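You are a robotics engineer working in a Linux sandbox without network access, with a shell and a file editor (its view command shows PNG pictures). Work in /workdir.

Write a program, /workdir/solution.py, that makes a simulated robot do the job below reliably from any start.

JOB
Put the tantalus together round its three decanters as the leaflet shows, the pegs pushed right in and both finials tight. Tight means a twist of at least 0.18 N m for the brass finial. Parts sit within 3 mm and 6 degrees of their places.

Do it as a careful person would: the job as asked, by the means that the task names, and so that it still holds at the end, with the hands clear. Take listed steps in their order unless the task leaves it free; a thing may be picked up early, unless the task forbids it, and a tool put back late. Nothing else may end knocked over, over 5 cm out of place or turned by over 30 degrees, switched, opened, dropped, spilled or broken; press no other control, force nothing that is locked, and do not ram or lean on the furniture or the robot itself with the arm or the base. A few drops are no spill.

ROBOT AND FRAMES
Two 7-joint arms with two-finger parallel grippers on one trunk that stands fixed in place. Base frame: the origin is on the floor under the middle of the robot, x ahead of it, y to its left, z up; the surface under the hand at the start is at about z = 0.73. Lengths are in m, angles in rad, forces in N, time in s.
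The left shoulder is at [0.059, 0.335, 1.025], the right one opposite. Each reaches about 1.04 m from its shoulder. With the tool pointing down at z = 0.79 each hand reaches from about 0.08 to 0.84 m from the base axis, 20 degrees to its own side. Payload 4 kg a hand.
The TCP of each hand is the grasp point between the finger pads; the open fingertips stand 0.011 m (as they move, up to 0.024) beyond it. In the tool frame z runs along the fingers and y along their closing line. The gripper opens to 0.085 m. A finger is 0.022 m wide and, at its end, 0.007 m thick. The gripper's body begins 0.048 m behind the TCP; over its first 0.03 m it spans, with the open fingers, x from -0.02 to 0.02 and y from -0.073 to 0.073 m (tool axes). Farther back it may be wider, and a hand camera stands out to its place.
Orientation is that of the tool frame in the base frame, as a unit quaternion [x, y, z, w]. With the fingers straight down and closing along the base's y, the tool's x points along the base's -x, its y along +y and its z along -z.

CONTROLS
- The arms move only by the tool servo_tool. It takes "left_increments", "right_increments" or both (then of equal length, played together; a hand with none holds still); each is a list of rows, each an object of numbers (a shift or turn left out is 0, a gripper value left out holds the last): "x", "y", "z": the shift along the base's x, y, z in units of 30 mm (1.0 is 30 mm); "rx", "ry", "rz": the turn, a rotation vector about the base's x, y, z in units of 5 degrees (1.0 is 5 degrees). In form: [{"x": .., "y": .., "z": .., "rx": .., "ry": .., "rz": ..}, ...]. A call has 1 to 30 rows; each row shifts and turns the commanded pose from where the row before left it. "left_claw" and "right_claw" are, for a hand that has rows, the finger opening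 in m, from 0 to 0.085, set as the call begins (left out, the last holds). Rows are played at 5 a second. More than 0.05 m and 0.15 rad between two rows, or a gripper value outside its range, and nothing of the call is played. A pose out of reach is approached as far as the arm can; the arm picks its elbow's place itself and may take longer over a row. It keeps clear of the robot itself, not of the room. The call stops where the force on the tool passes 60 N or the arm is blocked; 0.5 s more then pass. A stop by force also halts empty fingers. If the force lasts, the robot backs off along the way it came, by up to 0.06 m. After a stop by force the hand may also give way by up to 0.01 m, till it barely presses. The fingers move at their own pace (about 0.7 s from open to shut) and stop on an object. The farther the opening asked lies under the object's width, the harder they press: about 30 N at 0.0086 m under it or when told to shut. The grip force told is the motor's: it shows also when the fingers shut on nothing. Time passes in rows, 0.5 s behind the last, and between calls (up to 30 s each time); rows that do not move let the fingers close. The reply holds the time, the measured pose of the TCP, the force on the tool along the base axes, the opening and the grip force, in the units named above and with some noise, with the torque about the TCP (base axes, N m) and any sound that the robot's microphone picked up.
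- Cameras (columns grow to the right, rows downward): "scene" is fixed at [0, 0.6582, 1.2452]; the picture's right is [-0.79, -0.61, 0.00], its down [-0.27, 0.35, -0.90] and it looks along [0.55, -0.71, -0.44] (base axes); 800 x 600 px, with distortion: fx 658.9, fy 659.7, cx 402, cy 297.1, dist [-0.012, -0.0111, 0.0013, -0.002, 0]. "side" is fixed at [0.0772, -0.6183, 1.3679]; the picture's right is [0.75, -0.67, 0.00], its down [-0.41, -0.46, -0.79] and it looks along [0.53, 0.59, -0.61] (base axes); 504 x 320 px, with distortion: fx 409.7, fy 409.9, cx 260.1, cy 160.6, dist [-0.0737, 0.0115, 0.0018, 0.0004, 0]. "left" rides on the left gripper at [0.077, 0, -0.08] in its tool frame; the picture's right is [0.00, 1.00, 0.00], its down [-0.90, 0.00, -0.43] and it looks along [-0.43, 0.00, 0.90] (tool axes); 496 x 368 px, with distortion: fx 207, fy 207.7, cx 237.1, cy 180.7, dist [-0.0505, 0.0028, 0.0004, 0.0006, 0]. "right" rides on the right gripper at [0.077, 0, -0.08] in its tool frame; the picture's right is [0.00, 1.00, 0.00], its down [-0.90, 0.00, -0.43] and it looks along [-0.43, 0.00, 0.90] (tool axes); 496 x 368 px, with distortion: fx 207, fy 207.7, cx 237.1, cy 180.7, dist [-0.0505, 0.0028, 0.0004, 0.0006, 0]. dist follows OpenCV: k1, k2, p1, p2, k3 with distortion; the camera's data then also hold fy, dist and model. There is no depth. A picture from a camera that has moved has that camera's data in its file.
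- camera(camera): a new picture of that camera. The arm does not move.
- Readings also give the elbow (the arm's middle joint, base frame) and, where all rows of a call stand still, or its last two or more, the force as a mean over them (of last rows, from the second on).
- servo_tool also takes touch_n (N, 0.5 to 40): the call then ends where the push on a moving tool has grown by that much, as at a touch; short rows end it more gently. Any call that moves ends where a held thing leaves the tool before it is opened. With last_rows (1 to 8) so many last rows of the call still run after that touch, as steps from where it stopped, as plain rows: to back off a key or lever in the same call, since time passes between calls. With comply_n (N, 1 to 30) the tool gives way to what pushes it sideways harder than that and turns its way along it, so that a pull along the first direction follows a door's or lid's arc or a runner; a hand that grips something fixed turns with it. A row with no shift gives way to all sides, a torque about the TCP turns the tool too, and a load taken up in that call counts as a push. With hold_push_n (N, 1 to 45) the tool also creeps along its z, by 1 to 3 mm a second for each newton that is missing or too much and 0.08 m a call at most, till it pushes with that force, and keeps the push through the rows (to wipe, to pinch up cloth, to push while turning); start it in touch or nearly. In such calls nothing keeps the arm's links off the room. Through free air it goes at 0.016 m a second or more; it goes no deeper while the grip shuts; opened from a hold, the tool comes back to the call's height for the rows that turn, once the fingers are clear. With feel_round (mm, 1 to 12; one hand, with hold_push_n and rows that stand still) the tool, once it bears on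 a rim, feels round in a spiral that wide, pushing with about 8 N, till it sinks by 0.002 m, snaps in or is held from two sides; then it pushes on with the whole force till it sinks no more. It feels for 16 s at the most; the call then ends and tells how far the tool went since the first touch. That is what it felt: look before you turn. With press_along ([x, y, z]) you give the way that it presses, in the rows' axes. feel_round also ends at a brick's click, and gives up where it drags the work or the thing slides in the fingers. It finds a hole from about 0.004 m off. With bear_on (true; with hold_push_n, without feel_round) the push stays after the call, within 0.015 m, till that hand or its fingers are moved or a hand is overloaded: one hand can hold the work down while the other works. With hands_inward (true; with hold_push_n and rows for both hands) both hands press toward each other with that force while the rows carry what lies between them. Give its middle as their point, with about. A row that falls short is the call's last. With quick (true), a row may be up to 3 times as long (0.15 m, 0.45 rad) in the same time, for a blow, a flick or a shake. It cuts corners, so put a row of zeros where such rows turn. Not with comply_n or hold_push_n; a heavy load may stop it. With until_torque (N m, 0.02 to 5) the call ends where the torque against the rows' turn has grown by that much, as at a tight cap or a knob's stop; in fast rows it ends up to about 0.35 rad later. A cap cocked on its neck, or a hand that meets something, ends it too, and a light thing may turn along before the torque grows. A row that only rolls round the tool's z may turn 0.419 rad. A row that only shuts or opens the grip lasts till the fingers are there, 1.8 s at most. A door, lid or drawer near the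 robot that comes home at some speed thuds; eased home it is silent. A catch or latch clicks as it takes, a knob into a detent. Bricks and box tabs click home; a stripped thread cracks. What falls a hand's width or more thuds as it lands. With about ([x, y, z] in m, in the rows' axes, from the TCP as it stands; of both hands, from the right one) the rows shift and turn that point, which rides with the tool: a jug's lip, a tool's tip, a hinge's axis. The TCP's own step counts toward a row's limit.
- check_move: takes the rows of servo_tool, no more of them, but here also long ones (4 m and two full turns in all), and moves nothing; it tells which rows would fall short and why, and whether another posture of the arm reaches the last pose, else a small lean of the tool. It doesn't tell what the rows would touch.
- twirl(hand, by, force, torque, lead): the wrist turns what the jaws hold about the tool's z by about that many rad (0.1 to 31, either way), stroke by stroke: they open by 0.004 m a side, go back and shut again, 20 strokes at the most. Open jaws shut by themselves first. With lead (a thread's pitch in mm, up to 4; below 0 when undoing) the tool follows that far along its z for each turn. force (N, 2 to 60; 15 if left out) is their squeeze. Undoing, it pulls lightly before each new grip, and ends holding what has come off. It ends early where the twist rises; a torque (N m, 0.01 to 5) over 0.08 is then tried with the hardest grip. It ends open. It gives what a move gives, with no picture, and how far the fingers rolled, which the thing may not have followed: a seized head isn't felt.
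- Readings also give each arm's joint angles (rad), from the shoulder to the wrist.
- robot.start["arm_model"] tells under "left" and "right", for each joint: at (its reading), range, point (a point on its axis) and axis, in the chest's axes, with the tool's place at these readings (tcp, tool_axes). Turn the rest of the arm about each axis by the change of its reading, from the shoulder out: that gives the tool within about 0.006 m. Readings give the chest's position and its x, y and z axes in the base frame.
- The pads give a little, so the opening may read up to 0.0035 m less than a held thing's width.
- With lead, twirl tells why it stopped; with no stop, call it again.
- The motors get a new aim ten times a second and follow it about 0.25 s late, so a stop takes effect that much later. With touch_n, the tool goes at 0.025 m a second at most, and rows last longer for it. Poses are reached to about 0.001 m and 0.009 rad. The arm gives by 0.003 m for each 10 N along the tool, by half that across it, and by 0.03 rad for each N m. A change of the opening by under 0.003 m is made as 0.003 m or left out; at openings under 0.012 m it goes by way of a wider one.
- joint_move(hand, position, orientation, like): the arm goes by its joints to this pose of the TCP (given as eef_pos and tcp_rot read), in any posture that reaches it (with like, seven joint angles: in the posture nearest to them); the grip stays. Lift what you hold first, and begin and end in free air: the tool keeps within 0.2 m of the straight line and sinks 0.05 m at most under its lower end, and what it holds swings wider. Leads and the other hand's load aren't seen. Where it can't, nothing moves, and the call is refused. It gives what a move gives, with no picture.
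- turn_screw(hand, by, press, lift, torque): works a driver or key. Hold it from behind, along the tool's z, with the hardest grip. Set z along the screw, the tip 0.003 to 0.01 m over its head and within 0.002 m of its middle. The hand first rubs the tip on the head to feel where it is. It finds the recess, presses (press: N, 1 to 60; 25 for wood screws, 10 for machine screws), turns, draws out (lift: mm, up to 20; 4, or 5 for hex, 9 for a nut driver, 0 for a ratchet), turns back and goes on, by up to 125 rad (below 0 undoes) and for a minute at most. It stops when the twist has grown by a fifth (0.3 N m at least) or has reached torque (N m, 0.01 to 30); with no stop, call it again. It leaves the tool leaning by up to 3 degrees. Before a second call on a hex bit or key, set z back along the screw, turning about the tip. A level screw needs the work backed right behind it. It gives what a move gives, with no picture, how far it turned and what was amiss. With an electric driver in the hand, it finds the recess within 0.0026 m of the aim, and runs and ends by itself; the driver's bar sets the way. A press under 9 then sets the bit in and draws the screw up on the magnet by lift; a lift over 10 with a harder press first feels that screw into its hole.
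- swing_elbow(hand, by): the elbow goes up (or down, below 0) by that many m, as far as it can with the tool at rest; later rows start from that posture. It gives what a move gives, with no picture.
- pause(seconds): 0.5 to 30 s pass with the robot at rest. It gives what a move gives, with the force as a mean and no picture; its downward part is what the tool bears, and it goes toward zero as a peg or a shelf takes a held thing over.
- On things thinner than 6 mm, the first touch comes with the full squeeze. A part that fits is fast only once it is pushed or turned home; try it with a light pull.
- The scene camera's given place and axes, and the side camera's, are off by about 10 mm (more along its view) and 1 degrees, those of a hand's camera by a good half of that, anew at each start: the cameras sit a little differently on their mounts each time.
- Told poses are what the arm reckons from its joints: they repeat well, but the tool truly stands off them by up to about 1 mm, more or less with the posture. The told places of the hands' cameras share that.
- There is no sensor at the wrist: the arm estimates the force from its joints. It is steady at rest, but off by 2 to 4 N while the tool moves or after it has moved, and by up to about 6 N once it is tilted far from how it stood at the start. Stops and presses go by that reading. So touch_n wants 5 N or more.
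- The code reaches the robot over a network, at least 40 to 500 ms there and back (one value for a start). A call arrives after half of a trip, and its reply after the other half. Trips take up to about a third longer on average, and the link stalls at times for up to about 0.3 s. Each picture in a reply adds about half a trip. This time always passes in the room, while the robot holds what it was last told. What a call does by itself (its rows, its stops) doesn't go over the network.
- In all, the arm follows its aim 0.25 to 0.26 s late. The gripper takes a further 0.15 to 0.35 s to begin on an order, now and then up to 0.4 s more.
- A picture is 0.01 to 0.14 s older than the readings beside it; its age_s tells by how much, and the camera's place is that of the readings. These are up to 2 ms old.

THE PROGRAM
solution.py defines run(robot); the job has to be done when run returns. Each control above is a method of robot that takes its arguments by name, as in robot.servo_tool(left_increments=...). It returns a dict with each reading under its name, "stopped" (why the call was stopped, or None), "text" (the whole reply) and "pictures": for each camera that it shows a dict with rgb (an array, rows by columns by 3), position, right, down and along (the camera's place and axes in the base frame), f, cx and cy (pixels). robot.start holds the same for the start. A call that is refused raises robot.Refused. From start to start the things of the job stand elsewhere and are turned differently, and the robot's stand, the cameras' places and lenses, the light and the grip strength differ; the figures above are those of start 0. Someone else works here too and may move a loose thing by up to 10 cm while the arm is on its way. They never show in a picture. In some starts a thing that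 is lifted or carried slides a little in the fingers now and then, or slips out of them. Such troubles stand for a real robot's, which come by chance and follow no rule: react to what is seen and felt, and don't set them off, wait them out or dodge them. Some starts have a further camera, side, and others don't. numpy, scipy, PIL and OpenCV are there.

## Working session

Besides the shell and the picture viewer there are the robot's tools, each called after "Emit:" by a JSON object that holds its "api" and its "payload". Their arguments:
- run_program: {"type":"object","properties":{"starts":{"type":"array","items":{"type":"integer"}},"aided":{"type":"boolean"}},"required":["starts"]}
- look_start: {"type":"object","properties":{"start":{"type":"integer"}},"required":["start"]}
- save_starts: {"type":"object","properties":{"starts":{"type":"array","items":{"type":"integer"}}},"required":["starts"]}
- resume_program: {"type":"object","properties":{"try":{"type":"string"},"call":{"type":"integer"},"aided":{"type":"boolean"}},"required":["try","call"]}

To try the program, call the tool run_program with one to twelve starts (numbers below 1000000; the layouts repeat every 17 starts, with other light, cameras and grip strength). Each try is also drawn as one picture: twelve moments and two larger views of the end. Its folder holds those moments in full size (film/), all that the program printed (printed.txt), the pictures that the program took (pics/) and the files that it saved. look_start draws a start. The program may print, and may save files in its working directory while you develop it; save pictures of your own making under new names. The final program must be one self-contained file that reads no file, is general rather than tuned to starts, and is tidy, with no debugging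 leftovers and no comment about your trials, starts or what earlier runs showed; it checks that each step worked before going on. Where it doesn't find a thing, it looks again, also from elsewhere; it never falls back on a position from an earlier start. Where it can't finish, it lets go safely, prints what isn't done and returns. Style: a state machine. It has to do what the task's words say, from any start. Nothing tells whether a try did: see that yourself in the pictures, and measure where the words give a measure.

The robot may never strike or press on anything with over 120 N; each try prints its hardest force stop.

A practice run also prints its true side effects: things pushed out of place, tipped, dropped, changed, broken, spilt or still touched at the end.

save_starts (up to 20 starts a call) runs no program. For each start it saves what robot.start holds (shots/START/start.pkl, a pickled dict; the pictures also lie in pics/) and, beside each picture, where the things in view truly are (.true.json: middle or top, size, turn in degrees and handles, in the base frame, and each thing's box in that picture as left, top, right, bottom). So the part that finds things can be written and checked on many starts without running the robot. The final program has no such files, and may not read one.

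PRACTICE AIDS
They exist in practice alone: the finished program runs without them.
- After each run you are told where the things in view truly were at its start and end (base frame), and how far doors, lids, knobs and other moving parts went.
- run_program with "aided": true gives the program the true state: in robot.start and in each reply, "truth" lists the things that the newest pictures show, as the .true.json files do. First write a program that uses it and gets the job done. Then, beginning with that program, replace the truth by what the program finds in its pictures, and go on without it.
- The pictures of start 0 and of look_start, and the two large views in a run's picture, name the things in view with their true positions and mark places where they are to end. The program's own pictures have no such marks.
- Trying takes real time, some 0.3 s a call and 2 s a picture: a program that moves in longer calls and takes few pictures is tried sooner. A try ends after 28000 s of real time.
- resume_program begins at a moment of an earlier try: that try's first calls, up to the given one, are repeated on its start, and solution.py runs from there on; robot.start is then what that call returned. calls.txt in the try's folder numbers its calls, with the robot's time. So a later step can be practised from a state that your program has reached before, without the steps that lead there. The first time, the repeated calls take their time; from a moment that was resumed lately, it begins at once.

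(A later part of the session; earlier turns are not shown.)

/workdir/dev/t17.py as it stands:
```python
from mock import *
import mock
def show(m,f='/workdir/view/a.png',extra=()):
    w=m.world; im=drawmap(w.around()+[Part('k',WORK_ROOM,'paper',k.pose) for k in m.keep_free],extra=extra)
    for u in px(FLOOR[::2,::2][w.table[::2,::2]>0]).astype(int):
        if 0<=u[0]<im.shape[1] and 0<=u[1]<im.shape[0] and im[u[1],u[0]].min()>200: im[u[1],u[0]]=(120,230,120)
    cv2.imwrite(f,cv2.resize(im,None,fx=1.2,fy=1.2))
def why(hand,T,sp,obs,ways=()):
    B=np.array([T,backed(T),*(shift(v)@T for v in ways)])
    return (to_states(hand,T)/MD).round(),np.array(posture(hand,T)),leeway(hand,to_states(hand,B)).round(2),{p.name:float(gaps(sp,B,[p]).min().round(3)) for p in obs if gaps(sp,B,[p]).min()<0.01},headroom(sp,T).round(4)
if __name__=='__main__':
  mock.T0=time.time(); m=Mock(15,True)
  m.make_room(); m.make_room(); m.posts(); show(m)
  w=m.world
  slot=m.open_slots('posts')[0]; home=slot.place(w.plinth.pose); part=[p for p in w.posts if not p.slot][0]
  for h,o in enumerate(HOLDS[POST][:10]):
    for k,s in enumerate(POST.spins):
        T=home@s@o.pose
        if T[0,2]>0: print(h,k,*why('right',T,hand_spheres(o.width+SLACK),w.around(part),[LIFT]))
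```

Emit:
{"api": "run_program", "payload": {"starts": [2,4,5,9,14,15], "aided": true}}

```text
start 2: the program ran to its end; ended at 1894 s after 1056 calls; force stops 0; side effects: none; picture: runs/021_start2/film.png
truly, at the start (base frame, m): tantalus plinth middle [0.565, -0.16, 0.747], turned -89.0 degrees; green decanter middle [0.818, 0.119, 0.797], turned -86.0 degrees; green stopper middle [0.451, -0.256, 0.756], turned 5.0 degrees; red decanter middle [0.507, 0.079, 0.797], turned 80.0 degrees; red stopper middle [0.395, -0.078, 0.756], turned 0.0 degrees; blue decanter middle [0.659, 0.125, 0.797], turned -114.0 degrees; blue stopper middle [0.595, 0.051, 0.756], turned -176.0 degrees; locking bar middle [0.698, -0.117, 0.759], turned 77.0 degrees; end post middle [0.512, -0.355, 0.753], turned 89.0 degrees; brass peg middle [0.435, -0.132, 0.746], turned 90.0 degrees; end post middle [0.527, -0.461, 0.753], turned 110.0 degrees; brass peg middle [0.435, -0.188, 0.746], turned 90.0 degrees; brass finial middle [0.398, -0.266, 0.743], turned -107.0 degrees; brass finial middle [0.359, -0.398, 0.743], turned 140.0 degrees
truly, at the end (base frame, m): tantalus plinth middle [0.577, -0.148, 0.747], turned -101.0 degrees; green decanter middle [0.591, -0.077, 0.817], turned -36.0 degrees; green stopper middle [0.591, -0.077, 0.893], turned 10.0 degrees; red decanter middle [0.578, -0.148, 0.817], turned 82.0 degrees; red stopper middle [0.578, -0.148, 0.893], turned 2.0 degrees; blue decanter middle [0.563, -0.219, 0.817], turned -110.0 degrees; blue stopper middle [0.563, -0.219, 0.893], turned 163.0 degrees; locking bar middle [0.578, -0.148, 0.952], turned 80.0 degrees; end post middle [0.6, -0.023, 0.842], turned 79.0 degrees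; brass peg middle [0.581, -0.019, 0.749], turned 79.0 degrees; end post middle [0.554, -0.274, 0.842], turned 79.0 degrees; brass peg middle [0.534, -0.27, 0.749], turned 79.0 degrees; brass finial middle [0.6, -0.023, 0.95], turned -41.0 degrees; brass finial middle [0.554, -0.274, 0.95], turned 115.0 degrees; top end middle [0.553, 0.615, 0.752], turned -90.0 degrees
bar: the bar is not where it was
The tantalus is together.
time 1894 calls 1056 cpu 74 mem 245

start 4: the program ran to its end; ended at 2053 s after 1095 calls; force stops 0; side effects: none; picture: runs/021_start4/film.png
truly, at the start (base frame, m): tantalus plinth middle [0.695, -0.033, 0.747], turned -92.0 degrees; green decanter middle [0.84, 0.194, 0.797], turned -107.0 degrees; green stopper middle [0.611, 0.195, 0.756], turned 36.0 degrees; red decanter middle [0.694, 0.196, 0.797], turned -116.0 degrees; red stopper middle [0.555, -0.102, 0.756], turned -47.0 degrees; blue decanter middle [0.715, 0.291, 0.797], turned 98.0 degrees; blue stopper middle [0.473, 0.292, 0.756], turned -85.0 degrees; locking bar middle [0.8, -0.03, 0.759], turned -91.0 degrees; end post middle [0.624, -0.241, 0.753], turned 93.0 degrees; brass peg middle [0.535, 0.018, 0.746], turned 90.0 degrees; end post middle [0.699, -0.338, 0.753], turned 77.0 degrees; brass peg middle [0.535, -0.038, 0.746], turned 90.0 degrees; brass finial middle [0.477, -0.174, 0.743], turned 116.0 degrees; brass finial middle [0.536, -0.34, 0.743], turned -31.0 degrees
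truly, at the end (base frame, m): tantalus plinth middle [0.635, -0.034, 0.747], turned -87.0 degrees; green decanter middle [0.63, 0.038, 0.817], turned -57.0 degrees; green stopper middle [0.63, 0.038, 0.893], turned 39.0 degrees; red decanter middle [0.634, -0.033, 0.817], turned -110.0 degrees; red stopper middle [0.634, -0.033, 0.893], turned -47.0 degrees; blue decanter middle [0.639, -0.104, 0.817], turned 100.0 degrees; blue stopper middle [0.639, -0.104, 0.893], turned 33.0 degrees; locking bar middle [0.635, -0.034, 0.952], turned -87.0 degrees; end post middle [0.628, 0.094, 0.842], turned 92.0 degrees; brass peg middle [0.608, 0.093, 0.749], turned 93.0 degrees; end post middle [0.642, -0.162, 0.842], turned 92.0 degrees; brass peg middle [0.622, -0.162, 0.749], turned 92.0 degrees; brass finial middle [0.642, -0.162, 0.95], turned 109.0 degrees; brass finial middle [0.628, 0.094, 0.95], turned -48.0 degrees
make_room: the bar is not where it was
decanters: the red decanter is not in its place
The tantalus is together.
time 2053 calls 1095 cpu 93 mem 226

start 5: the program ran to its end; ended at 1907 s after 1048 calls; force stops 0; side effects: none; picture: runs/021_start5/film.png
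truly, at the start (base frame, m): tantalus plinth middle [0.664, -0.072, 0.747], turned -90.0 degrees; green decanter middle [0.715, 0.146, 0.797], turned 8.0 degrees; green stopper middle [0.542, 0.039, 0.756], turned -131.0 degrees; red decanter middle [0.599, 0.236, 0.797], turned 122.0 degrees; red stopper middle [0.59, 0.136, 0.756], turned 45.0 degrees; blue decanter middle [0.775, 0.229, 0.797], turned 95.0 degrees; blue stopper middle [0.476, 0.032, 0.756], turned 112.0 degrees; locking bar middle [0.78, -0.09, 0.759], turned -87.0 degrees; end post middle [0.715, -0.282, 0.753], turned 96.0 degrees; brass peg middle [0.535, -0.032, 0.746], turned 90.0 degrees; end post middle [0.675, -0.377, 0.753], turned 95.0 degrees; brass peg middle [0.535, -0.088, 0.746], turned 90.0 degrees; brass finial middle [0.481, -0.182, 0.743], turned 59.0 degrees; brass finial middle [0.532, -0.351, 0.743], turned -12.0 degrees
truly, at the end (base frame, m): tantalus plinth middle [0.62, -0.089, 0.747], turned -90.0 degrees; green decanter middle [0.62, -0.016, 0.817], turned 8.0 degrees; green stopper middle [0.62, -0.016, 0.893], turned -123.0 degrees; red decanter middle [0.619, -0.089, 0.817], turned 106.0 degrees; red stopper middle [0.619, -0.089, 0.893], turned 48.0 degrees; blue decanter middle [0.619, -0.161, 0.817], turned 36.0 degrees; blue stopper middle [0.62, -0.161, 0.893], turned 118.0 degrees; locking bar middle [0.62, -0.089, 0.952], turned -90.0 degrees; end post middle [0.619, 0.038, 0.842], turned 89.0 degrees; brass peg middle [0.599, 0.039, 0.749], turned 90.0 degrees; end post middle [0.62, -0.217, 0.843], turned 89.0 degrees; brass peg middle [0.6, -0.217, 0.749], turned 89.0 degrees; brass finial middle [0.619, 0.038, 0.95], turned 41.0 degrees; brass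 finial middle [0.62, -0.217, 0.95], turned -16.0 degrees
The tantalus is together.
time 1907 calls 1048 cpu 65 mem 216

start 9: the program ran to its end; ended at 2083 s after 1031 calls; force stops 0; side effects: none; picture: runs/021_start9/film.png
truly, at the start (base frame, m): tantalus plinth middle [0.538, -0.01, 0.747], turned -90.0 degrees; green decanter middle [0.714, 0.243, 0.797], turned -171.0 degrees; green stopper middle [0.416, 0.09, 0.756], turned 40.0 degrees; red decanter middle [0.59, 0.303, 0.797], turned -100.0 degrees; red stopper middle [0.443, 0.173, 0.756], turned -148.0 degrees; blue decanter middle [0.561, 0.212, 0.797], turned 22.0 degrees; blue stopper middle [0.441, 0.263, 0.756], turned -29.0 degrees; locking bar middle [0.65, -0.002, 0.759], turned -89.0 degrees; end post middle [0.532, -0.21, 0.753], turned 90.0 degrees; brass peg middle [0.385, 0.018, 0.746], turned 90.0 degrees; end post middle [0.551, -0.306, 0.753], turned 76.0 degrees; brass peg middle [0.385, -0.038, 0.746], turned 90.0 degrees; brass finial middle [0.355, -0.118, 0.743], turned 67.0 degrees; brass finial middle [0.412, -0.327, 0.743], turned 119.0 degrees
truly, at the end (base frame, m): tantalus plinth middle [0.566, -0.013, 0.747], turned -90.0 degrees; green decanter middle [0.565, 0.059, 0.817], turned -170.0 degrees; green stopper middle [0.565, 0.059, 0.893], turned 40.0 degrees; red decanter middle [0.565, -0.013, 0.817], turned -99.0 degrees; red stopper middle [0.565, -0.013, 0.893], turned -147.0 degrees; blue decanter middle [0.566, -0.086, 0.817], turned 22.0 degrees; blue stopper middle [0.566, -0.086, 0.893], turned -13.0 degrees; locking bar middle [0.567, -0.013, 0.952], turned 90.0 degrees; end post middle [0.566, 0.115, 0.842], turned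 89.0 degrees; brass peg middle [0.546, 0.115, 0.749], turned 89.0 degrees; end post middle [0.567, -0.14, 0.843], turned 89.0 degrees; brass peg middle [0.547, -0.141, 0.749], turned 89.0 degrees; brass finial middle [0.566, 0.115, 0.95], turned 48.0 degrees; brass finial middle [0.567, -0.14, 0.95], turned 118.0 degrees; top end middle [0.503, 0.765, 0.752], turned -90.0 degrees
make_room: the bar is not where it was
The tantalus is together.
time 2083 calls 1031 cpu 67 mem 240

start 14: the program ran to its end; ended at 1798 s after 1201 calls; force stops 0; side effects: none; picture: runs/021_start14/film.png
truly, at the start (base frame, m): tantalus plinth middle [0.568, 0.032, 0.747], turned -90.0 degrees; green decanter middle [0.656, 0.328, 0.797], turned 51.0 degrees; green stopper middle [0.422, 0.109, 0.756], turned 30.0 degrees; red decanter middle [0.474, 0.252, 0.797], turned -118.0 degrees; red stopper middle [0.44, 0.177, 0.756], turned -4.0 degrees; blue decanter middle [0.529, 0.354, 0.797], turned -37.0 degrees; blue stopper middle [0.554, 0.267, 0.756], turned -116.0 degrees; locking bar middle [0.663, 0.102, 0.759], turned 94.0 degrees; end post middle [0.529, -0.163, 0.753], turned 95.0 degrees; brass peg middle [0.385, 0.068, 0.746], turned 90.0 degrees; end post middle [0.617, -0.245, 0.753], turned 100.0 degrees; brass peg middle [0.385, 0.012, 0.746], turned 90.0 degrees; brass finial middle [0.391, -0.08, 0.743], turned 101.0 degrees; brass finial middle [0.433, -0.243, 0.743], turned 109.0 degrees; tantalus leaflet middle [0.848, -0.044, 0.863], turned -93.0 degrees
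truly, at the end (base frame, m): tantalus plinth middle [0.562, 0.03, 0.747], turned -90.0 degrees; green decanter middle [0.538, 0.337, 0.758], turned -61.0 degrees; green stopper middle [0.606, 0.376, 0.755], turned -57.0 degrees; red decanter middle [0.562, 0.031, 0.817], turned -120.0 degrees; red stopper middle [0.562, 0.031, 0.893], turned -7.0 degrees; blue decanter middle [0.561, -0.044, 0.817], turned -38.0 degrees; blue stopper middle [0.706, 0.332, 0.743], turned -158.0 degrees; locking bar middle [0.503, -0.361, 0.759], turned 0.0 degrees; end post middle [0.563, 0.158, 0.842], turned 90.0 degrees; brass peg middle [0.543, 0.158, 0.749], turned 90.0 degrees; end post middle [0.561, -0.098, 0.842], turned 90.0 degrees; brass peg middle [0.541, -0.098, 0.749], turned 90.0 degrees; brass finial middle [0.295, -0.03, 0.743], turned 100.0 degrees; brass finial middle [0.433, -0.243, 0.743], turned 109.0 degrees
posts: the fingers did not get the post
stoppers: the green stopper does not go in
recover: the green stopper slipped out of the fingers
survey: not found: green stopper
stoppers: the left hand met something on its way to the green stopper
recover: stopped in row 3 (left hand): the held thing left the tool; the commanded pose is now the measured one
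stoppers: the green stopper is not where it was
stoppers: the left hand met something on its way to the green stopper
stoppers: the left hand met something on its way to the green stopper
stoppers: the left hand met something on its way to the green stopper
stoppers: the left hand met something on its way to the green stopper
stoppers: the left hand met something on its way to the green stopper
stoppers: the left hand met something on its way to the green stopper
stoppers: the left hand met something on its way to the green stopper
stoppers: the left hand met something on its way to the green stopper
Not done: 2 of the stoppers, 1 of the bar, 2 of the finials
time 1798 calls 1201 cpu 87 mem 240

start 15: the program ran to its end; ended at 2553 s after 1352 calls; force stops 0; side effects: none; picture: runs/021_start15/film.png
truly, at the start (base frame, m): tantalus plinth middle [0.597, -0.144, 0.747], turned -92.0 degrees; green decanter middle [0.782, 0.097, 0.797], turned -168.0 degrees; green stopper middle [0.613, 0.087, 0.756], turned 59.0 degrees; red decanter middle [0.493, 0.061, 0.797], turned 91.0 degrees; red stopper middle [0.469, 0.158, 0.756], turned 43.0 degrees; blue decanter middle [0.691, 0.121, 0.797], turned 114.0 degrees; blue stopper middle [0.572, 0.15, 0.756], turned 78.0 degrees; locking bar middle [0.713, -0.176, 0.759], turned -91.0 degrees; end post middle [0.578, -0.378, 0.753], turned 81.0 degrees; brass peg middle [0.435, -0.132, 0.746], turned 90.0 degrees; end post middle [0.676, -0.483, 0.753], turned 114.0 degrees; brass peg middle [0.435, -0.188, 0.746], turned 90.0 degrees; brass finial middle [0.413, -0.249, 0.743], turned 71.0 degrees; brass finial middle [0.485, -0.275, 0.743], turned 16.0 degrees
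truly, at the end (base frame, m): tantalus plinth middle [0.589, -0.14, 0.747], turned -102.0 degrees; green decanter middle [0.603, -0.069, 0.817], turned -121.0 degrees; green stopper middle [0.604, -0.069, 0.893], turned 64.0 degrees; red decanter middle [0.589, -0.141, 0.817], turned 91.0 degrees; red stopper middle [0.589, -0.141, 0.893], turned 42.0 degrees; blue decanter middle [0.575, -0.212, 0.817], turned 117.0 degrees; blue stopper middle [0.575, -0.212, 0.893], turned 82.0 degrees; locking bar middle [0.59, -0.141, 0.952], turned -101.0 degrees; end post middle [0.614, -0.015, 0.842], turned 78.0 degrees; brass peg middle [0.594, -0.011, 0.749], turned 78.0 degrees; end post middle [0.563, -0.266, 0.842], turned 79.0 degrees; brass peg middle [0.544, -0.262, 0.749], turned 79.0 degrees; brass finial middle [0.402, -0.38, 0.743], turned 107.0 degrees; brass finial middle [0.614, -0.015, 0.95], turned -45.0 degrees; top end middle [0.553, 0.615, 0.752], turned -90.0 degrees
finials: the finial slipped out of the fingers
finials: the hands don't get at the finial
finials: the hands don't get at the finial
finials: the hands don't get at the finial
finials: the hands don't get at the finial
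finials: the hands don't get at the finial
finials: the finial slipped out of the fingers
finials: the hands don't get at the finial
finials: the hands don't get at the finial
finials: the hands don't get at the finial
finials: the hands don't get at the finial
Not done: 1 of the finials
time 2553 calls 1352 cpu 91 mem 250
```

```bash
cd /workdir && grep -n -E "^ *[0-9]+ +[0-9]+ +([A-Z_]{4,} |take )" runs/021_start14/log.txt | grep -v SWING | cut -c1-170 | head -60; grep -c SWING runs/021_*/log.txt
```

```text
1:   0      0  SURVEY cpu 1
54:  76    121  MAKE_ROOM cpu 28
57:  80    143   take bar right [661. 102. 789.  15.  -0. 274.] -> [ 505. -357.  789.   15.   -0.  180.] stop
68: 104    181  MAKE_ROOM cpu 30
69: 104    181  POSTS cpu 31
70: 105    181   take post right [ 278. -105.  763.   -0.  -15.  270.] -> [ 506. -538.  763.   -0.  -15.  240.] stop
75: 125    209   SETBACK the fingers did not get the post
76: 125    209  RECOVER cpu 32
78: 130    220  SEEK cpu 32
86: 144    238  SURVEY cpu 35
129: 202    321  MAKE_ROOM cpu 40
130: 202    321  POSTS cpu 40
131: 203    321   take post right [ 533. -162.  762.    0.  -25.  185.] -> [560. 160. 847.  -0.  65. 180.] 
154: 247    380  POSTS cpu 42
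155: 248    380   take post right [ 619. -244.  763.    0.  -15.  190.] -> [ 448. -493.  763.    0.  -15.  210.] stop
168: 278    425  POSTS cpu 44
169: 279    425   take post right [ 451. -491.  760.    0.  -42.  210.] -> [559. -95. 850.  -0.  48. 180.] 
190: 321    478  POSTS cpu 45
191: 321    478  MOVE_PLINTH cpu 45
192: 321    478  PEGS cpu 46
194: 324    490   JOINT_MOVE [-0.04, 0.161, -0.047, 1.478, 0.01, 1.504, 1.733]
196: 327    492   take red stopper right [440. 176. 778.   0.   0. 105.] -> [ 520. -270.  778.    0.    0.  105.] stop
208: 355    535  PEGS cpu 48
209: 356    535   take red decanter right [475. 248. 867.   0. -15.  90.] -> [ 625. -259.  867.   -0.  -15.   90.] stop
220: 384    579  PEGS cpu 49
222: 387    586   take green stopper left [424. 111. 778.  -0.  15.  45.] -> [ 357. -268.  778.    0.   15.   45.] stop
233: 413    623  PEGS cpu 51
235: 416    628   take peg right [337.  69. 761.   0. -20. 360.] -> [483. 162. 764.  -0. -20. 360.] 
296: 486    742  PEGS cpu 52
298: 489    748   take finial right [395. -80. 756.   0.  15. 345.] -> [299. -31. 756.   0.  15. 345.] stop
311: 517    784  PEGS cpu 53
313: 520    788   take peg left [337.  13. 761.   0. -20.   0.] -> [ 479. -104.  763.   15.  -20.   -1.] 
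391: 619    944     STOPPED stopped in row 6 (right hand): the arm was blocked; the commanded pose is now the measured one
398: 626    955  PEGS cpu 56
399: 626    955  DECANTERS cpu 56
401: 629    960   take blue decanter left [530. 354. 867.   0.   0.  75.] -> [561. -43. 887.   0.   0.  75.] 
416: 659   1002  DECANTERS cpu 57
418: 662   1006   take red decanter right [ 624. -254.  867.    0.    0.  285.] -> [562.  29. 887.   0.   0. 285.] 
434: 700   1057  DECANTERS cpu 58
436: 703   1062   take green decanter left [658. 327. 867.   0.   0.  90.] -> [562. 101. 887.   0.   0.  90.] 
451: 736   1108  DECANTERS cpu 60
452: 736   1108  STOPPERS cpu 60
453: 737   1108   take green stopper left [ 356. -270.  778.    0.    0.   90.] -> [562. 100. 915.   0.   0.  90.] 
489: 792   1189   SETBACK the green stopper does not go in
490: 792   1189  RECOVER cpu 61
492: 796   1200    STOPPED stopped in row 20 (left hand): the held thing left the tool; the commanded pose is now the measured one
493: 796   1200   SETBACK the green stopper slipped out of the fingers
494: 796   1200  RECOVER cpu 61
496: 801   1210  SURVEY cpu 61
544: 902   1361   SETBACK not found: green stopper
545: 902   1361  RECOVER cpu 73
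547: 906   1372  SEEK cpu 73
564: 935   1409  SEEK cpu 77
565: 935   1409  MAKE_ROOM cpu 77
566: 935   1409  POSTS cpu 77
567: 935   1409  PEGS cpu 77
568: 935   1409  DECANTERS cpu 77
569: 935   1409  STOPPERS cpu 77
570: 936   1409   take green stopper left [502. 302. 778.  -0. -15. 255.] -> [563. 103. 915.  -0. -15. 254.] 
575: 950   1427   SETBACK the left hand met something on its way to the green stopper
runs/021_start14/log.txt:39
runs/021_start15/log.txt:34
runs/021_start2/log.txt:18
runs/021_start4/log.txt:13
runs/021_start5/log.txt:5
runs/021_start9/log.txt:14
```

```bash
cd /workdir && sed -n '38,53p;70,75p;434,492p' runs/021_start14/log.txt | sed 's/ twist.*//' | cut -c1-170
```

```text
      leaflet True [850.  -46.8 863. ] err [ 2.  -2.8  0. ] tilt 36/0
      rack True [364.  254.7 742.8] 
      peg rest True [388.5  40.  738.9] 
      bar True [663.2 101.7 757.7] err [ 0.2 -0.3  0. ] tilt 0/0 yaw 94.4/94.0
      post True [ 615.6 -244.6  753. ] err [-1.4  0.4  0. ] tilt 90/90
      post True [ 278.4 -107.4  753. ] err [-250.6   55.6    0. ] tilt 90/90
      green decanter True [657.6 328.  797. ] err [ 1.6 -0.  -0. ] tilt 0/0
      red decanter True [474.8 252.  797. ] err [ 0.8  0.  -0. ] tilt 0/0
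      blue decanter True [530.4 354.6 797. ] err [ 1.4  0.6 -0. ] tilt 0/0
      green stopper True [422.3 109.  756. ] err [0.3 0.  0. ] tilt 0/0
      red stopper True [440.2 177.2 756. ] err [0.2 0.2 0. ] tilt 0/0
      blue stopper True [554.9 266.8 756. ] err [ 0.9 -0.2  0. ] tilt 0/0
      peg True [385.3  68.5 746.3] err [0.3 0.5 0.3] tilt 90/90
      peg True [385.   12.5 746.6] err [-0.   0.5  0.6] tilt 90/90
      finial True [389.3 -80.1 743. ] err [-1.7 -0.1  0. ] tilt 0/0
      finial True [ 432.4 -242.8  743. ] err [-0.6  0.2  0. ] tilt 0/0
 105    181   take post right [ 278. -105.  763.   -0.  -15.  270.] -> [ 506. -538.  763.   -0.  -15.  240.] stop
 107    186    go r [278 -91 816   0 -15 270] n2 6s
 108    186    fit post q 0.45 x1 d [-8.7  2.6  0.   0.   0.  -1.8] err [-259.2   58.2    0. ] tilt 90/90
 113    192    fit post q 0.52 x1 d [ 1.3  2.4  0.  -0.   0.   0.4] err [-258.    60.6    0. ] tilt 90/90
 119    200    fit post q 0.42 x2 d [-0.2 -0.2  0.   0.   0.  -0.1] err [-258.2   60.4    0. ] tilt 90/90
 125    209   SETBACK the fingers did not get the post
 700   1057  DECANTERS cpu 58
 702   1062   go r [ 430 -470 1050    0    0  280] n3 5s
 703   1062   take green decanter left [658. 327. 867.   0.   0.  90.] -> [562. 101. 887.   0.   0.  90.] 
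 705   1065    go l [658 327 922   0   0  90] n2 3s
 706   1065    fit green decanter q 0.91 x1 d [-0.7  1.4  0.   0.   0.  -0. ] err [ 0.9  0.7 -0. ] tilt 0/0
 712   1074    fit green decanter q 0.84 x2 d [-0.1  0.1  0.   0.   0.  -0. ] err [ 0.8  0.7 -0. ] tilt 0/0
 718   1083    -> w 28.4 F [ 0.1 -0.5 -3.2]
 720   1090   go l [563 102 912   0   0  90] n4 7s
 720   1090   insert 
 720   1090    line_up 
 721   1090     fit green decanter held q 0.65 x1 d [ 0. -0. -0.  0. -0. -0.] err [0.7 1.  0.1] tilt 0/0
 729   1100    lower F [-0.  -1.4 -2.5]
 732   1104     -> [0.1 0.1 0.5 0.  0.1 0. ] F [ 0.1  0.3 -1.8]
 733   1104    fit green decanter held q 0.74 x1 d [-0. -0.  0.  0. -0.  0.] err [ 1.1  0.5 -0.5] tilt 0/0
 736   1108   measure 
 736   1108    fit green decanter q 0.66 x1 d [ 0.3 -0.4  0.1  0.  -0.3 -0. ] err [ 1.3 -0.5  0.1] tilt 0/0
 736   1108    -> out 0.1
 736   1108  DECANTERS cpu 60
 736   1108  STOPPERS cpu 60
 737   1108   take green stopper left [ 356. -270.  778.    0.    0.   90.] -> [562. 100. 915.   0.   0.  90.] 
 739   1113    go l [ 356 -270  833    0    0   90] n3 5s
 740   1113    fit green stopper q 0.83 x1 d [-0.7 -0.1  0.   0.   0.   0. ] err [-0.1 -0.2  0. ] tilt 0/0
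 746   1121    fit green stopper q 0.81 x2 d [0.2 0.1 0.  0.  0.  0. ] err [ 0.1 -0.1  0. ] tilt 0/0
 752   1130    -> w 28.4 F [ 1.1 -0.2 -0.2]
 754   1135   go l [563 101 951   0   0  90] n3 5s
 754   1135   insert 
 754   1135    line_up 
 755   1135     fit green stopper held q 0.78 x1 d [-0.2  2.8 -5.1 -2.9  0.4  0. ] err [ 0.1  3.1 -5.2] tilt 3/0
 755   1135     host green decanter ok x1 d [ 0.  -0.5  0.   0.   0.   0. ] err [ 1.  -0.5  0. ] tilt 0/0
 757   1137     go l [562  96 956   0  -3  90] n2 2s
 762   1142     fit green stopper held q 0.69 x1 d [-0.  0.  0. -0.  0. -0.] err [ 0.2  3.1 -5.3] tilt 0/3
 762   1142     host green decanter ok x1 d [ 0.  -0.8  0.   0.   0.   0. ] err [ 1.  -0.7  0. ] tilt 0/0
 769   1151    lower F [ 0.5 -1.  -0.9]
 773   1156     -> [ 0.8  0.3 -3.   0.2  0.   0. ] F [ 0.8 -0.1  3.9]
 773   1156    push 17.0 lim 20
 774   1158         l [ 0.2  0.  -0.4] F [ 0.3 -0.5  6.3]
 775   1160         l [-0.4 -0.3 -1.4] F [0.5 0.5 8.1]
 776   1162         l [ 0.4  0.1 -1.1] F [ 0.1  0.2 10. ]
 777   1164         l [ 0.2  0.  -0.6] F [-0.7  0.8 11.8]
 778   1166         l [ 0.2  0.6 -1.2] F [-0.8  0.7 13.1]
 779   1167         l [-0.7 -0.4 -2.5] F [ 0.2  1.9 13.6]
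 780   1169         l [-0.2  0.2 -2.3] F [ 0.8  1.2 13.9]
 781   1171         l [ 0.4  0.  -2.4] F [-1.1 -0.7 14.2]
 782   1173         l [ 0.1  0.  -2. ] F [-1.4 -0.  14.6]
 783   1174         l [-0.3 -0.3  0. ] F [-1.3  0.5 18.2]
 784   1176         l [ 0.8 -0.9 -0.1] F [-1.3  0.7 20.5]
 785   1178         l [ 0.4  1.3 -0.9] F [ 0.3  1.5 23.1]
 786   1180         l [-0.2  0.5 -0.2] F [ 1.1  2.  24.9]
 787   1182         l [-0.2 -0.8  0. ] F [ 2.8  1.5 22.7]
 788   1184         l [-0.2  0.   0. ] F [ 3.5  0.7 17.8]
 789   1185         l [-0.9  0.2  0. ] F [ 3.9  0.1 14.2]
 790   1187         l [-0.4 -1.4  0.2] F [ 2.9  0.1 11.7]
 791   1189         l [-0.1  1.2  0.1] F [ 2.5 -1.3  7.2]
 791   1189     -> gone 15.1 True
 792   1189    fit green stopper held q 0.67 x1 d [-0.  0.  0. -0. -0. -0.] err [ 0.6  4.2 -6.1] tilt 0/1
 792   1189   SETBACK the green stopper does not go in
 792   1189  RECOVER cpu 61
 794   1195   put_anywhere 
 796   1200    STOPPED stopped in row 20 (left hand): the held thing left the tool; the commanded pose is now the measured one
```

View /workdir/runs/021_start14/film.png

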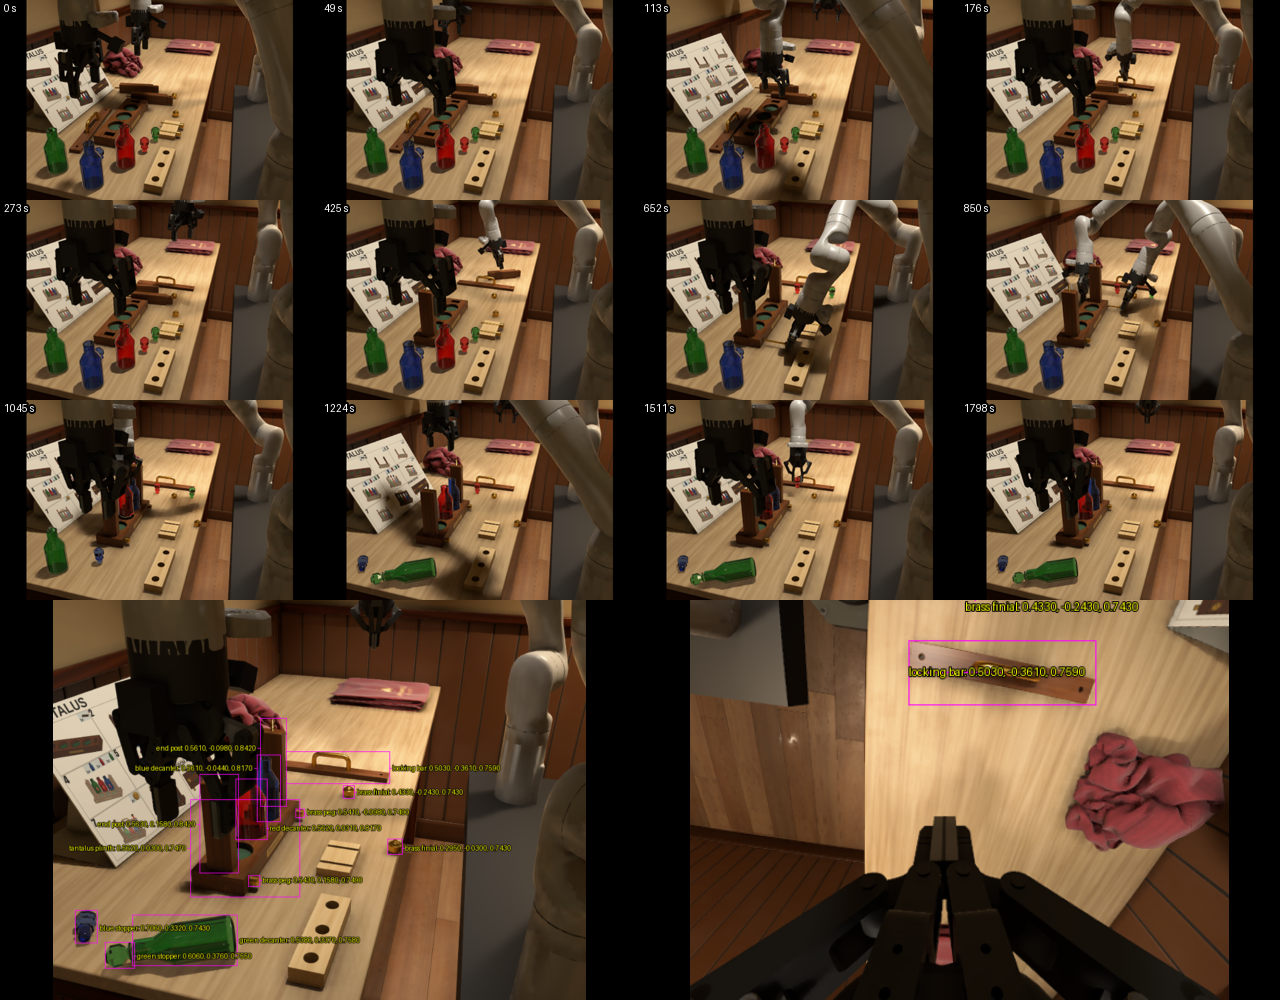

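```bash
cd /workdir && awk '/FINIALS/{f=1} f' runs/021_start15/log.txt | grep -v -E "SWING|MAKE_ROOM|POSTS|PEGS|DECANTERS|STOPPERS| BAR | go [lr]|look_round|views" | sed 's/ twist.*//' | cut -c1-170 | head -64
```

```text
 922   1612  FINIALS cpu 59
 923   1612   take finial right [ 550. -480.  757.    0.    0.  255.] -> [616. -16. 964.   0.  -0. 258.] 
 926   1618    fit finial q 0.68 x1 d [-0.5  0.2  0.   0.   0.  -0. ] err [-0.8 -0.2  0. ] tilt 0/0
 932   1628    fit finial q 0.70 x2 d [ 0.8 -0.1  0.   0.   0.   0. ] err [ 0.  -0.3  0. ] tilt 0/0
 936   1636    -> w 26.0 F [-0.3  1.4 -0.9]
 938   1638   STOPPED stopped in row 6 (right hand): the held thing left the tool; the commanded pose is now the measured one
 938   1638   SETBACK the finial slipped out of the fingers
 938   1638  RECOVER cpu 60
 941   1643  SEEK cpu 60
 970   1694  SEEK cpu 62
 970   1694  FINIALS cpu 62
 970   1694   SETBACK the hands don't get at the finial
 970   1694  RECOVER cpu 62
 975   1706  SEEK cpu 62
1004   1758  SEEK cpu 65
1004   1758  FINIALS cpu 65
1005   1758   take finial right [ 489. -541.  759.    0.    0.  255.] -> [616. -16. 966.   0.  -0. 258.] 
1009   1765    fit finial q 0.74 x1 d [0.5 0.6 0.  0.  0.  0. ] err [-0.4  0.5  0. ] tilt 0/0
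1015   1776    fit finial q 0.67 x2 d [-0.1 -0.5  0.   0.   0.   0. ] err [-0.5  0.   0. ] tilt 0/0
1021   1786    -> w 25.2 F [-1.1  1.4  1.6]
1023   1793   insert 
1023   1793    line_up 
1024   1793     fit finial held q 0.50 x1 d [ 0.   0.2 -0.1  0.  -0.  -0. ] err [-0.1 -0.1 -0.2] tilt 0/0
1024   1793     host post ok x1 d [-1.3  1.1 -0.  -0.1  0.1  0. ] err [-0.  -0.5  0.4] tilt 0/0 yaw 78.4/78.0
1029   1799     fit finial held q 0.41 x1 d [-0. -0. -0.  0. -0.  0.] err [-0.  -0.4 -0.3] tilt 0/0
1029   1799     host post ok x2 d [-1.3  0.7  0.  -0.1  0.2  0.2] err [ 0.  -0.7  0.5] tilt 0/0 yaw 78.5/78.0
1032   1803     fit finial held q 0.42 x1 d [-0. -0.  0. -0.  0.  0.] err [-0.8 -0.3  0.6] tilt 0/0
1032   1803     host post ok x3 d [-1.6  0.6  0.  -0.2  0.2  0.2] err [-0.1 -0.8  0.5] tilt 0/0 yaw 78.5/78.0
1037   1811    lower F [-0.1  2.7 -0.7]
1041   1818     -> [-0.3  0.3 -0.2  0.3 -0.3 -0. ] F [-0.5  0.8  6.1]
1042   1818    fit finial held q 0.46 x1 d [ 0.  -0.  -0.1 -0.   0.  -0. ] err [-0.7 -0.3  0. ] tilt 0/0
1043   1839   twirl 4.0 3.997 3 z [0.6148, -0.015, 0.9715] M [-0.22, 0.04, -0.1] F [-0.4, 1.0, 1.4] w 0.0384
1044   1842  FINIALS cpu 66
1044   1842   tighten 
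1047   1844    measure 
1047   1844     host post ok x1 d [-0.9  0.9 -0.  -0.1 -0.  -0.1] err [-0.9 -0.7  0.4] tilt 0/0 yaw 78.3/78.0
1047   1844     fit finial q 0.80 x1 d [ 0.2 -0.1  0.3  0.1  0.  -0. ] err [-0.6 -0.7  1.3] tilt 0/0
1047   1844     -> out 6.8
1053   1904    twirl 12.0 12.008 5 z [0.6138, -0.0156, 0.9694] M [-0.36, -0.01, 0.07] F [0.0, 2.6, 1.4] w 0.0392
1054   1962    twirl 12.0 12.008 5 z [0.6134, -0.015, 0.9693] M [-0.22, -0.2, 0.04] F [-2.6, 0.3, 0.0] w 0.0392
1055   2019    STOPPED the
1055   2019    twirl 12.0 10.053 6 z [0.6118, -0.0133, 0.9683] M [-0.54, 0.29, -0.13] F [0.8, 3.1, 1.7] w 0.0396
1058   2023    measure 
1058   2023     host post UNSEEN x1 d [-0.9  0.9 -0.  -0.1 -0.  -0.1] err [ 0.1 -0.7  0.4] tilt 0/0 yaw 78.3/78.0
1058   2023     fit finial q 0.69 x1 d [ 0.3 -0.1 -0.6 -0.1 -0.1  0. ] err [ 0.4 -0.7  3.7] tilt 0/0
1058   2023     -> out 4.2
1058   2023  FINIALS cpu 66
1058   2023   SETBACK the hands don't get at the finial
1058   2023  RECOVER cpu 66
1062   2034  SEEK cpu 66
1090   2082  SEEK cpu 69
1090   2082  FINIALS cpu 69
1090   2082   SETBACK the hands don't get at the finial
1090   2082  RECOVER cpu 69
1095   2093  SEEK cpu 69
1122   2140  SEEK cpu 72
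1122   2140  FINIALS cpu 72
1122   2140   SETBACK the hands don't get at the finial
1122   2140  RECOVER cpu 72
1127   2151  SEEK cpu 72
1155   2200  SEEK cpu 74
1155   2200  FINIALS cpu 74
1155   2200   SETBACK the hands don't get at the finial
1155   2200  RECOVER cpu 74
```

```bash
cd /workdir && cat src/a_geometry.py | sed -n '/^def rounded/,$p' | head -150
```

```text
def rounded(edges, radii, eye):
    """Edge samples moved to where they show to an eye once the edges are rounded."""
    out = edges[:, 6:9] + edges[:, 9:12]
    axes = edges[:, :3] - radii * out
    grazing = unit(np.cross(edges[:, 3:6], eye - axes))
    side = (grazing * out).sum(1, keepdims=True)
    normals = np.where(abs(side) > 1, grazing * np.sign(side), unit(out))
    return np.c_[axes + radii * normals, edges[:, 3:]]


def window(centre, u, v):
    """The rim of a rectangle of half sides u and v in a face whose normal is u x v."""
    centre, u, v = (np.array(a, float) * MM for a in (centre, u, v))
    face = unit(np.cross(u, v))
    return np.vstack([line(centre + a - 0.85 * b, centre + a + 0.85 * b, face, face)
                      for a, b in ((u, v), (-u, v), (v, u), (-v, u))])


def ring(centre, radius, face=Z):
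    """A level circle that shows from the side of the given face."""
    angles = np.linspace(0, 2 * np.pi, int(np.clip(radius * 1.2, 10, 24)), endpoint=False)
    out = np.c_[np.cos(angles), np.sin(angles), 0 * angles]
    faces = np.tile(face, (len(out), 2))
    return np.c_[(np.array(centre) + radius * out) * MM, np.cross(Z, out), faces]


def carried(T, edges):
    turned = edges.reshape(-1, 4, 3) @ T[:3, :3].T
    turned[:, 0] += T[:3, 3]
    return turned.reshape(-1, 12)


def hoops(T, heights, radii, count):
    """Points on circles round the z axis of a pose."""
    angles = np.linspace(0, 2 * np.pi, count, endpoint=False)
    return apply(T, np.vstack([np.c_[r * np.cos(angles), r * np.sin(angles), z + 0 * angles]
                               for z, r in zip(heights, radii)]))


def outline(clouds, eye):
    """The common outline, as seen from eye, of convex bodies that are given by their points."""
    ahead = unit(np.vstack(clouds).mean(0) - eye)
    across = unit(np.cross(ahead, (0.36, 0.48, 0.8)))
    sheet = np.c_[across, np.cross(ahead, across)]
    pieces, walls = [], []
    for points in clouds:
        flat = (points - eye) @ sheet / ((points - eye) @ ahead)[:, None]
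        hull = cv2.convexHull((flat * 1000).astype(np.float32), returnPoints=False)[:, 0]
        corners, middle = points[np.r_[hull, hull[0]]], points.mean(0)
        steps = np.diff(corners, axis=0)
        out = unit(np.cross(steps, corners[1:] - eye))
        out *= np.sign(out @ (eye - middle))[:, None]
        seen = np.r_[0, np.cumsum(norm(np.diff(unit(corners - eye), axis=0), axis=1))]
        count = int(np.clip(seen[-1] * norm(middle - eye) / (3 * MM), 20, 60))
        at = np.linspace(0, seen[-1], count, endpoint=False)
        k = np.searchsorted(seen, at, "right") - 1
        P = corners[k] + steps[k] * ((at - seen[k]) / (seen[k + 1] - seen[k]))[:, None]
        back = unit(eye - P)
        pieces.append(np.c_[P, np.cross(back, out[k]), unit(out[k] + back), unit(out[k] - back)])
        walls.append(out)
    for i, j in itertools.permutations(range(len(clouds)), 2):
        pieces[i] = pieces[i][((pieces[i][:, :3] - eye) @ walls[j].T).max(1) > 0.3 * MM]
    return np.vstack(pieces)


def solid_distance(points, solids):
    """Signed distances from points (..., 3) to solids (n, 7) in the same frame."""
    q = np.abs(points[..., None, :] - solids[:, :3]) - solids[:, 3:6]
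    qx, qy = q[..., 0] + solids[:, 6], q[..., 1] + solids[:, 6]
    side = (np.hypot(np.maximum(qx, 0), np.maximum(qy, 0))
            + np.minimum(np.maximum(qx, qy), 0) - solids[:, 6])
    end = q[..., 2]
    return np.hypot(np.maximum(side, 0), np.maximum(end, 0)) + np.minimum(np.maximum(side, end), 0)


class Shape:
    """A part's form in mm: blocks (centre, size), convex turned pieces and marks on faces.

    holes (x, y, radius, height of the floor) are sunk into the first block, and the edges
    of the last are rounded by fillet. rests lists how the part can lie on a level top,
    as turns from upright: first the usual way, then one that will do for a stop.
    """

    def __init__(self, blocks=(), turned=(), marks=(), holes=(), fillet=0, rests=((0, 0, 0),)):
        self.round, self.holes = not blocks, np.reshape(holes, (-1, 4)) * MM
        marks = [*marks, *(ring((x, y, blocks[0][1][2]), radius) for x, y, radius, _ in holes)]
        self.blocks = [(np.array(c) * MM, np.array(size) * MM / 2) for c, size in blocks]
        self.turned = [(T, np.array(profile) * MM) for T, profile in turned]
        self.clouds = [hoops(T, *profile.T, 48) for T, profile in self.turned]
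        edges = [np.zeros((0, 12)), *marks, *(block_edges(*block) for block in self.blocks)]
        self.fixed_edges = np.vstack(edges)
        self.fillets = np.zeros((len(self.fixed_edges), 1))
        self.fillets[-len(edges[-1]):] = fillet * MM
        solids = [np.r_[centre, half, 0] for centre, half in self.blocks]
        for T, profile in self.turned:
            for (z0, r0), (z1, r1) in zip(profile, profile[1:]):
                slices = max(1, round(abs(r1 - r0) / (4 * MM)))
                for at in (np.arange(slices) + 0.5) / slices:
                    r = r0 + at * (r1 - r0)
                    half = np.abs(T[:3, :3] @ (r, r, (z1 - z0) / slices / 2))
                    centre = T[:3, 3] + T[:3, 2] * (z0 + at * (z1 - z0))
                    solids.append(np.r_[centre, half, r * round(abs(T[2, 2]))])
        self.solids = np.array(solids)
        self.low = (self.solids[:, :3] - self.solids[:, 3:6]).min(0)
        self.high = (self.solids[:, :3] + self.solids[:, 3:6]).max(0)
        self.middle, self.half = (self.low + self.high) / 2, (self.high - self.low) / 2
        self.skin = self.skin_points()
        self.spins = turn(np.outer(np.arange(0, 360, 15 if self.round else 180) * DEG, Z))
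        self.rests = [turn(np.array(vector) * DEG) for vector in rests]
        for T in self.rests:
            T[:3, 3] = -T[:3, :3] @ self.middle
            T[2, 3] -= apply(T, self.skin)[:, 2].min()

    def skin_points(self):
        points = [block_edges(*block)[::2, :3] for block in self.blocks]
        points += [centre + half * grid(*[(-1, 1)] * 3) for centre, half in self.blocks]
        for T, profile in self.turned:
            heights = np.union1d(profile[:, 0], np.arange(*profile[[0, -1], 0], 20 * MM))
            points.append(hoops(T, heights, np.interp(heights, *profile.T), 8))
        return np.vstack(points)

    def distance(self, points):
        gap = solid_distance(points, self.solids).min(-1)
        for x, y, radius, floor in self.holes:
            inside = radius - np.hypot(points[..., 0] - x, points[..., 1] - y)
            gap = np.maximum(gap, np.minimum(inside, points[..., 2] - floor))
        return gap

    @functools.cache
    def probes(self, colour):
        """Points that show the part's colour, and points close by that should not."""
        points = np.random.default_rng(0).uniform(self.low - 0.015, self.high + 0.015, (20000, 3))
        gap = self.distance(points)
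        for x, y, radius, _ in self.holes:
            gap[norm(points[:, :2] - (x, y), axis=1) < radius] = 9 * MM
        inside = points[gap < -min(3 * MM, self.half.min() / 4)]
        around = points[abs(gap - 9 * MM) < 4 * MM]
        if colour == "seam":
            inside = self.fixed_edges[self.fixed_edges[:, 2] > self.high[2] - MM, :3]
            around = np.vstack([inside * (0.6, 0.3, 1), inside * (1.5, 1.25, 1)])
        if colour == "paper":
            inside = grid([0], np.linspace(-0.2, 0.2, 41), (0.008, 0.018, 0.04))
            around = np.vstack([inside[::3] - (0.012, 0, 0.012), grid([0], (-0.22, 0.22), [0.01] * 10)])
        return inside[:160], around[:200]

    def like(self, pose, model):
        """A pose spun about the part's axis, as far as that changes nothing, to be like another."""
        R = pose[:3, :3].T @ model[:3, :3]
        angle = np.arctan2(R[1, 0] - R[0, 1], R[0, 0] + R[1, 1])
        return pose @ turn(Z * (angle if self.round else np.pi * round(angle / np.pi)))
```

```bash
cd /workdir && sed -n '/^ 1058 .*FINIALS/,$p;' runs/021_start15/log.txt | head -0; awk '$1>=1058 && $1<=1062' runs/021_start15/log.txt | tail -12 | cut -c1-210;  grep -n "fit finial" runs/021_start15/log.txt | tail -4 | cut -c1-170; grep -n "take finial" runs/021_start15/log.txt| cut -c1-170; cat dev/t29.py
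```

```text
1058   2023    measure 
1058   2023     host post UNSEEN x1 d [-0.9  0.9 -0.  -0.1 -0.  -0.1] err [ 0.1 -0.7  0.4] tilt 0/0 yaw 78.3/78.0
1058   2023     fit finial q 0.69 x1 d [ 0.3 -0.1 -0.6 -0.1 -0.1  0. ] err [ 0.4 -0.7  3.7] tilt 0/0
1058   2023     -> out 4.2
1058   2023  FINIALS cpu 66
1058   2023   SETBACK the hands don't get at the finial
1058   2023  RECOVER cpu 66
1062   2034   go r [ 429 -470 1051    0    0  280] n2 5s twist 294/300 bend 1.32 q [-0.754, 0.25, -0.497, 1.588, 0.117, 1.332, 1.988]
1062   2034  SEEK cpu 66
1062   2034   look_round 
818:1195   2278    fit finial q 0.61 x1 d [ 3.8  4.6  0.  -1.  -1.3  1.4] err [ 4.   5.  -0.2] tilt 139/139
819:1200   2285    fit finial q 0.63 x1 d [ 0.3  0.4  0.  -0.6 -0.8  0.9] err [ 4.3  5.4 -0.2] tilt 139/139
820:1205   2291    fit finial q 0.61 x1 d [-1.2 -1.1  0.  -0.5 -0.7  0.7] err [ 3.1  4.3 -0.2] tilt 139/139
821:1211   2301    fit finial q 0.56 x2 d [ 0.1 -0.3  0.   2.3  3.  -3.3] err [ 3.2  4.1 -0.2] tilt 139/139
205: 333    600   take finial right [ 414. -246.  756.   -0.  -15.  240.] -> [ 552. -476.  756.    0.  -15.  240.] stop
217: 359    643   take finial right [ 484. -276.  757.    0.    0.  315.] -> [ 490. -540.  757.    0.    0.  270.] stop
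612: 923   1612   take finial right [ 550. -480.  757.    0.    0.  255.] -> [616. -16. 964.   0.  -0. 258.] 
673:1005   1758   take finial right [ 489. -541.  759.    0.    0.  255.] -> [616. -16. 966.   0.  -0. 258.] 
815:1190   2263   take finial right [ 534. -404.  753.    0.  -49.   50.] -> [ 419. -298.  758.   15.   -0.   90.] stop
from t17 import *
from rv import *
def load(run,layout,n=None,steps=()):
    R=records(run); r=[r for r in R if n is None or r['n']<=n][-1]; w,p,_=restore(r); p.pose=r['pose']
    mock.T0=time.time(); m=Mock(layout,True)
    for p,q in zip(m.world.parts,w.parts): p.pose,p.sure=q.pose,q.sure
    w=m.world
    for step in m.steps:
        for slot in m.steps[step]:
            at=(w.plinth.pose@slot.pose@shift(slot.parts[0].shape.middle))[:3,3]
            part=min(slot.parts,key=lambda p:norm(p.centre-at))
            if norm(part.centre-at)<0.008: part.slot=slot; slot.done=True
    for a in m.arms.values(): m.park(a)
    return m
if __name__=='__main__':
    m=load('020_start1',1); w=m.world; show(m)
    slot=m.open_slots('pegs')[0]; home=slot.place(w.plinth.pose); part=[p for p in w.pegs if not p.slot][0]
    print([(round(c,2),p) for c,p,_ in teams(slot,w.plinth.pose,w.around(w.plinth))][:8])
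    for h,o in enumerate(HOLDS[PEG]):
        for nm,P in (('take',part.pose),('goal',shift(home[:3,2]*slot.short)@home)):
            c=rate(PEG,[o],P,LIFT if nm=='take' else slot.way_out(home)-home[:3,2]*slot.short,w.around(part)); print(h,nm,c.min(-1).round(2).T,end=' ')
        print()
    for hand in HANDS:
        T=lying(PEG,part.pose)@HOLDS[PEG][0].pose
        for s in PEG.spins[[0,12]]:
            T=lying(PEG,part.pose)@s@HOLDS[PEG][0].pose; print(hand,*why(hand,T,hand_spheres(0.033),w.around(part),[LIFT]))
```

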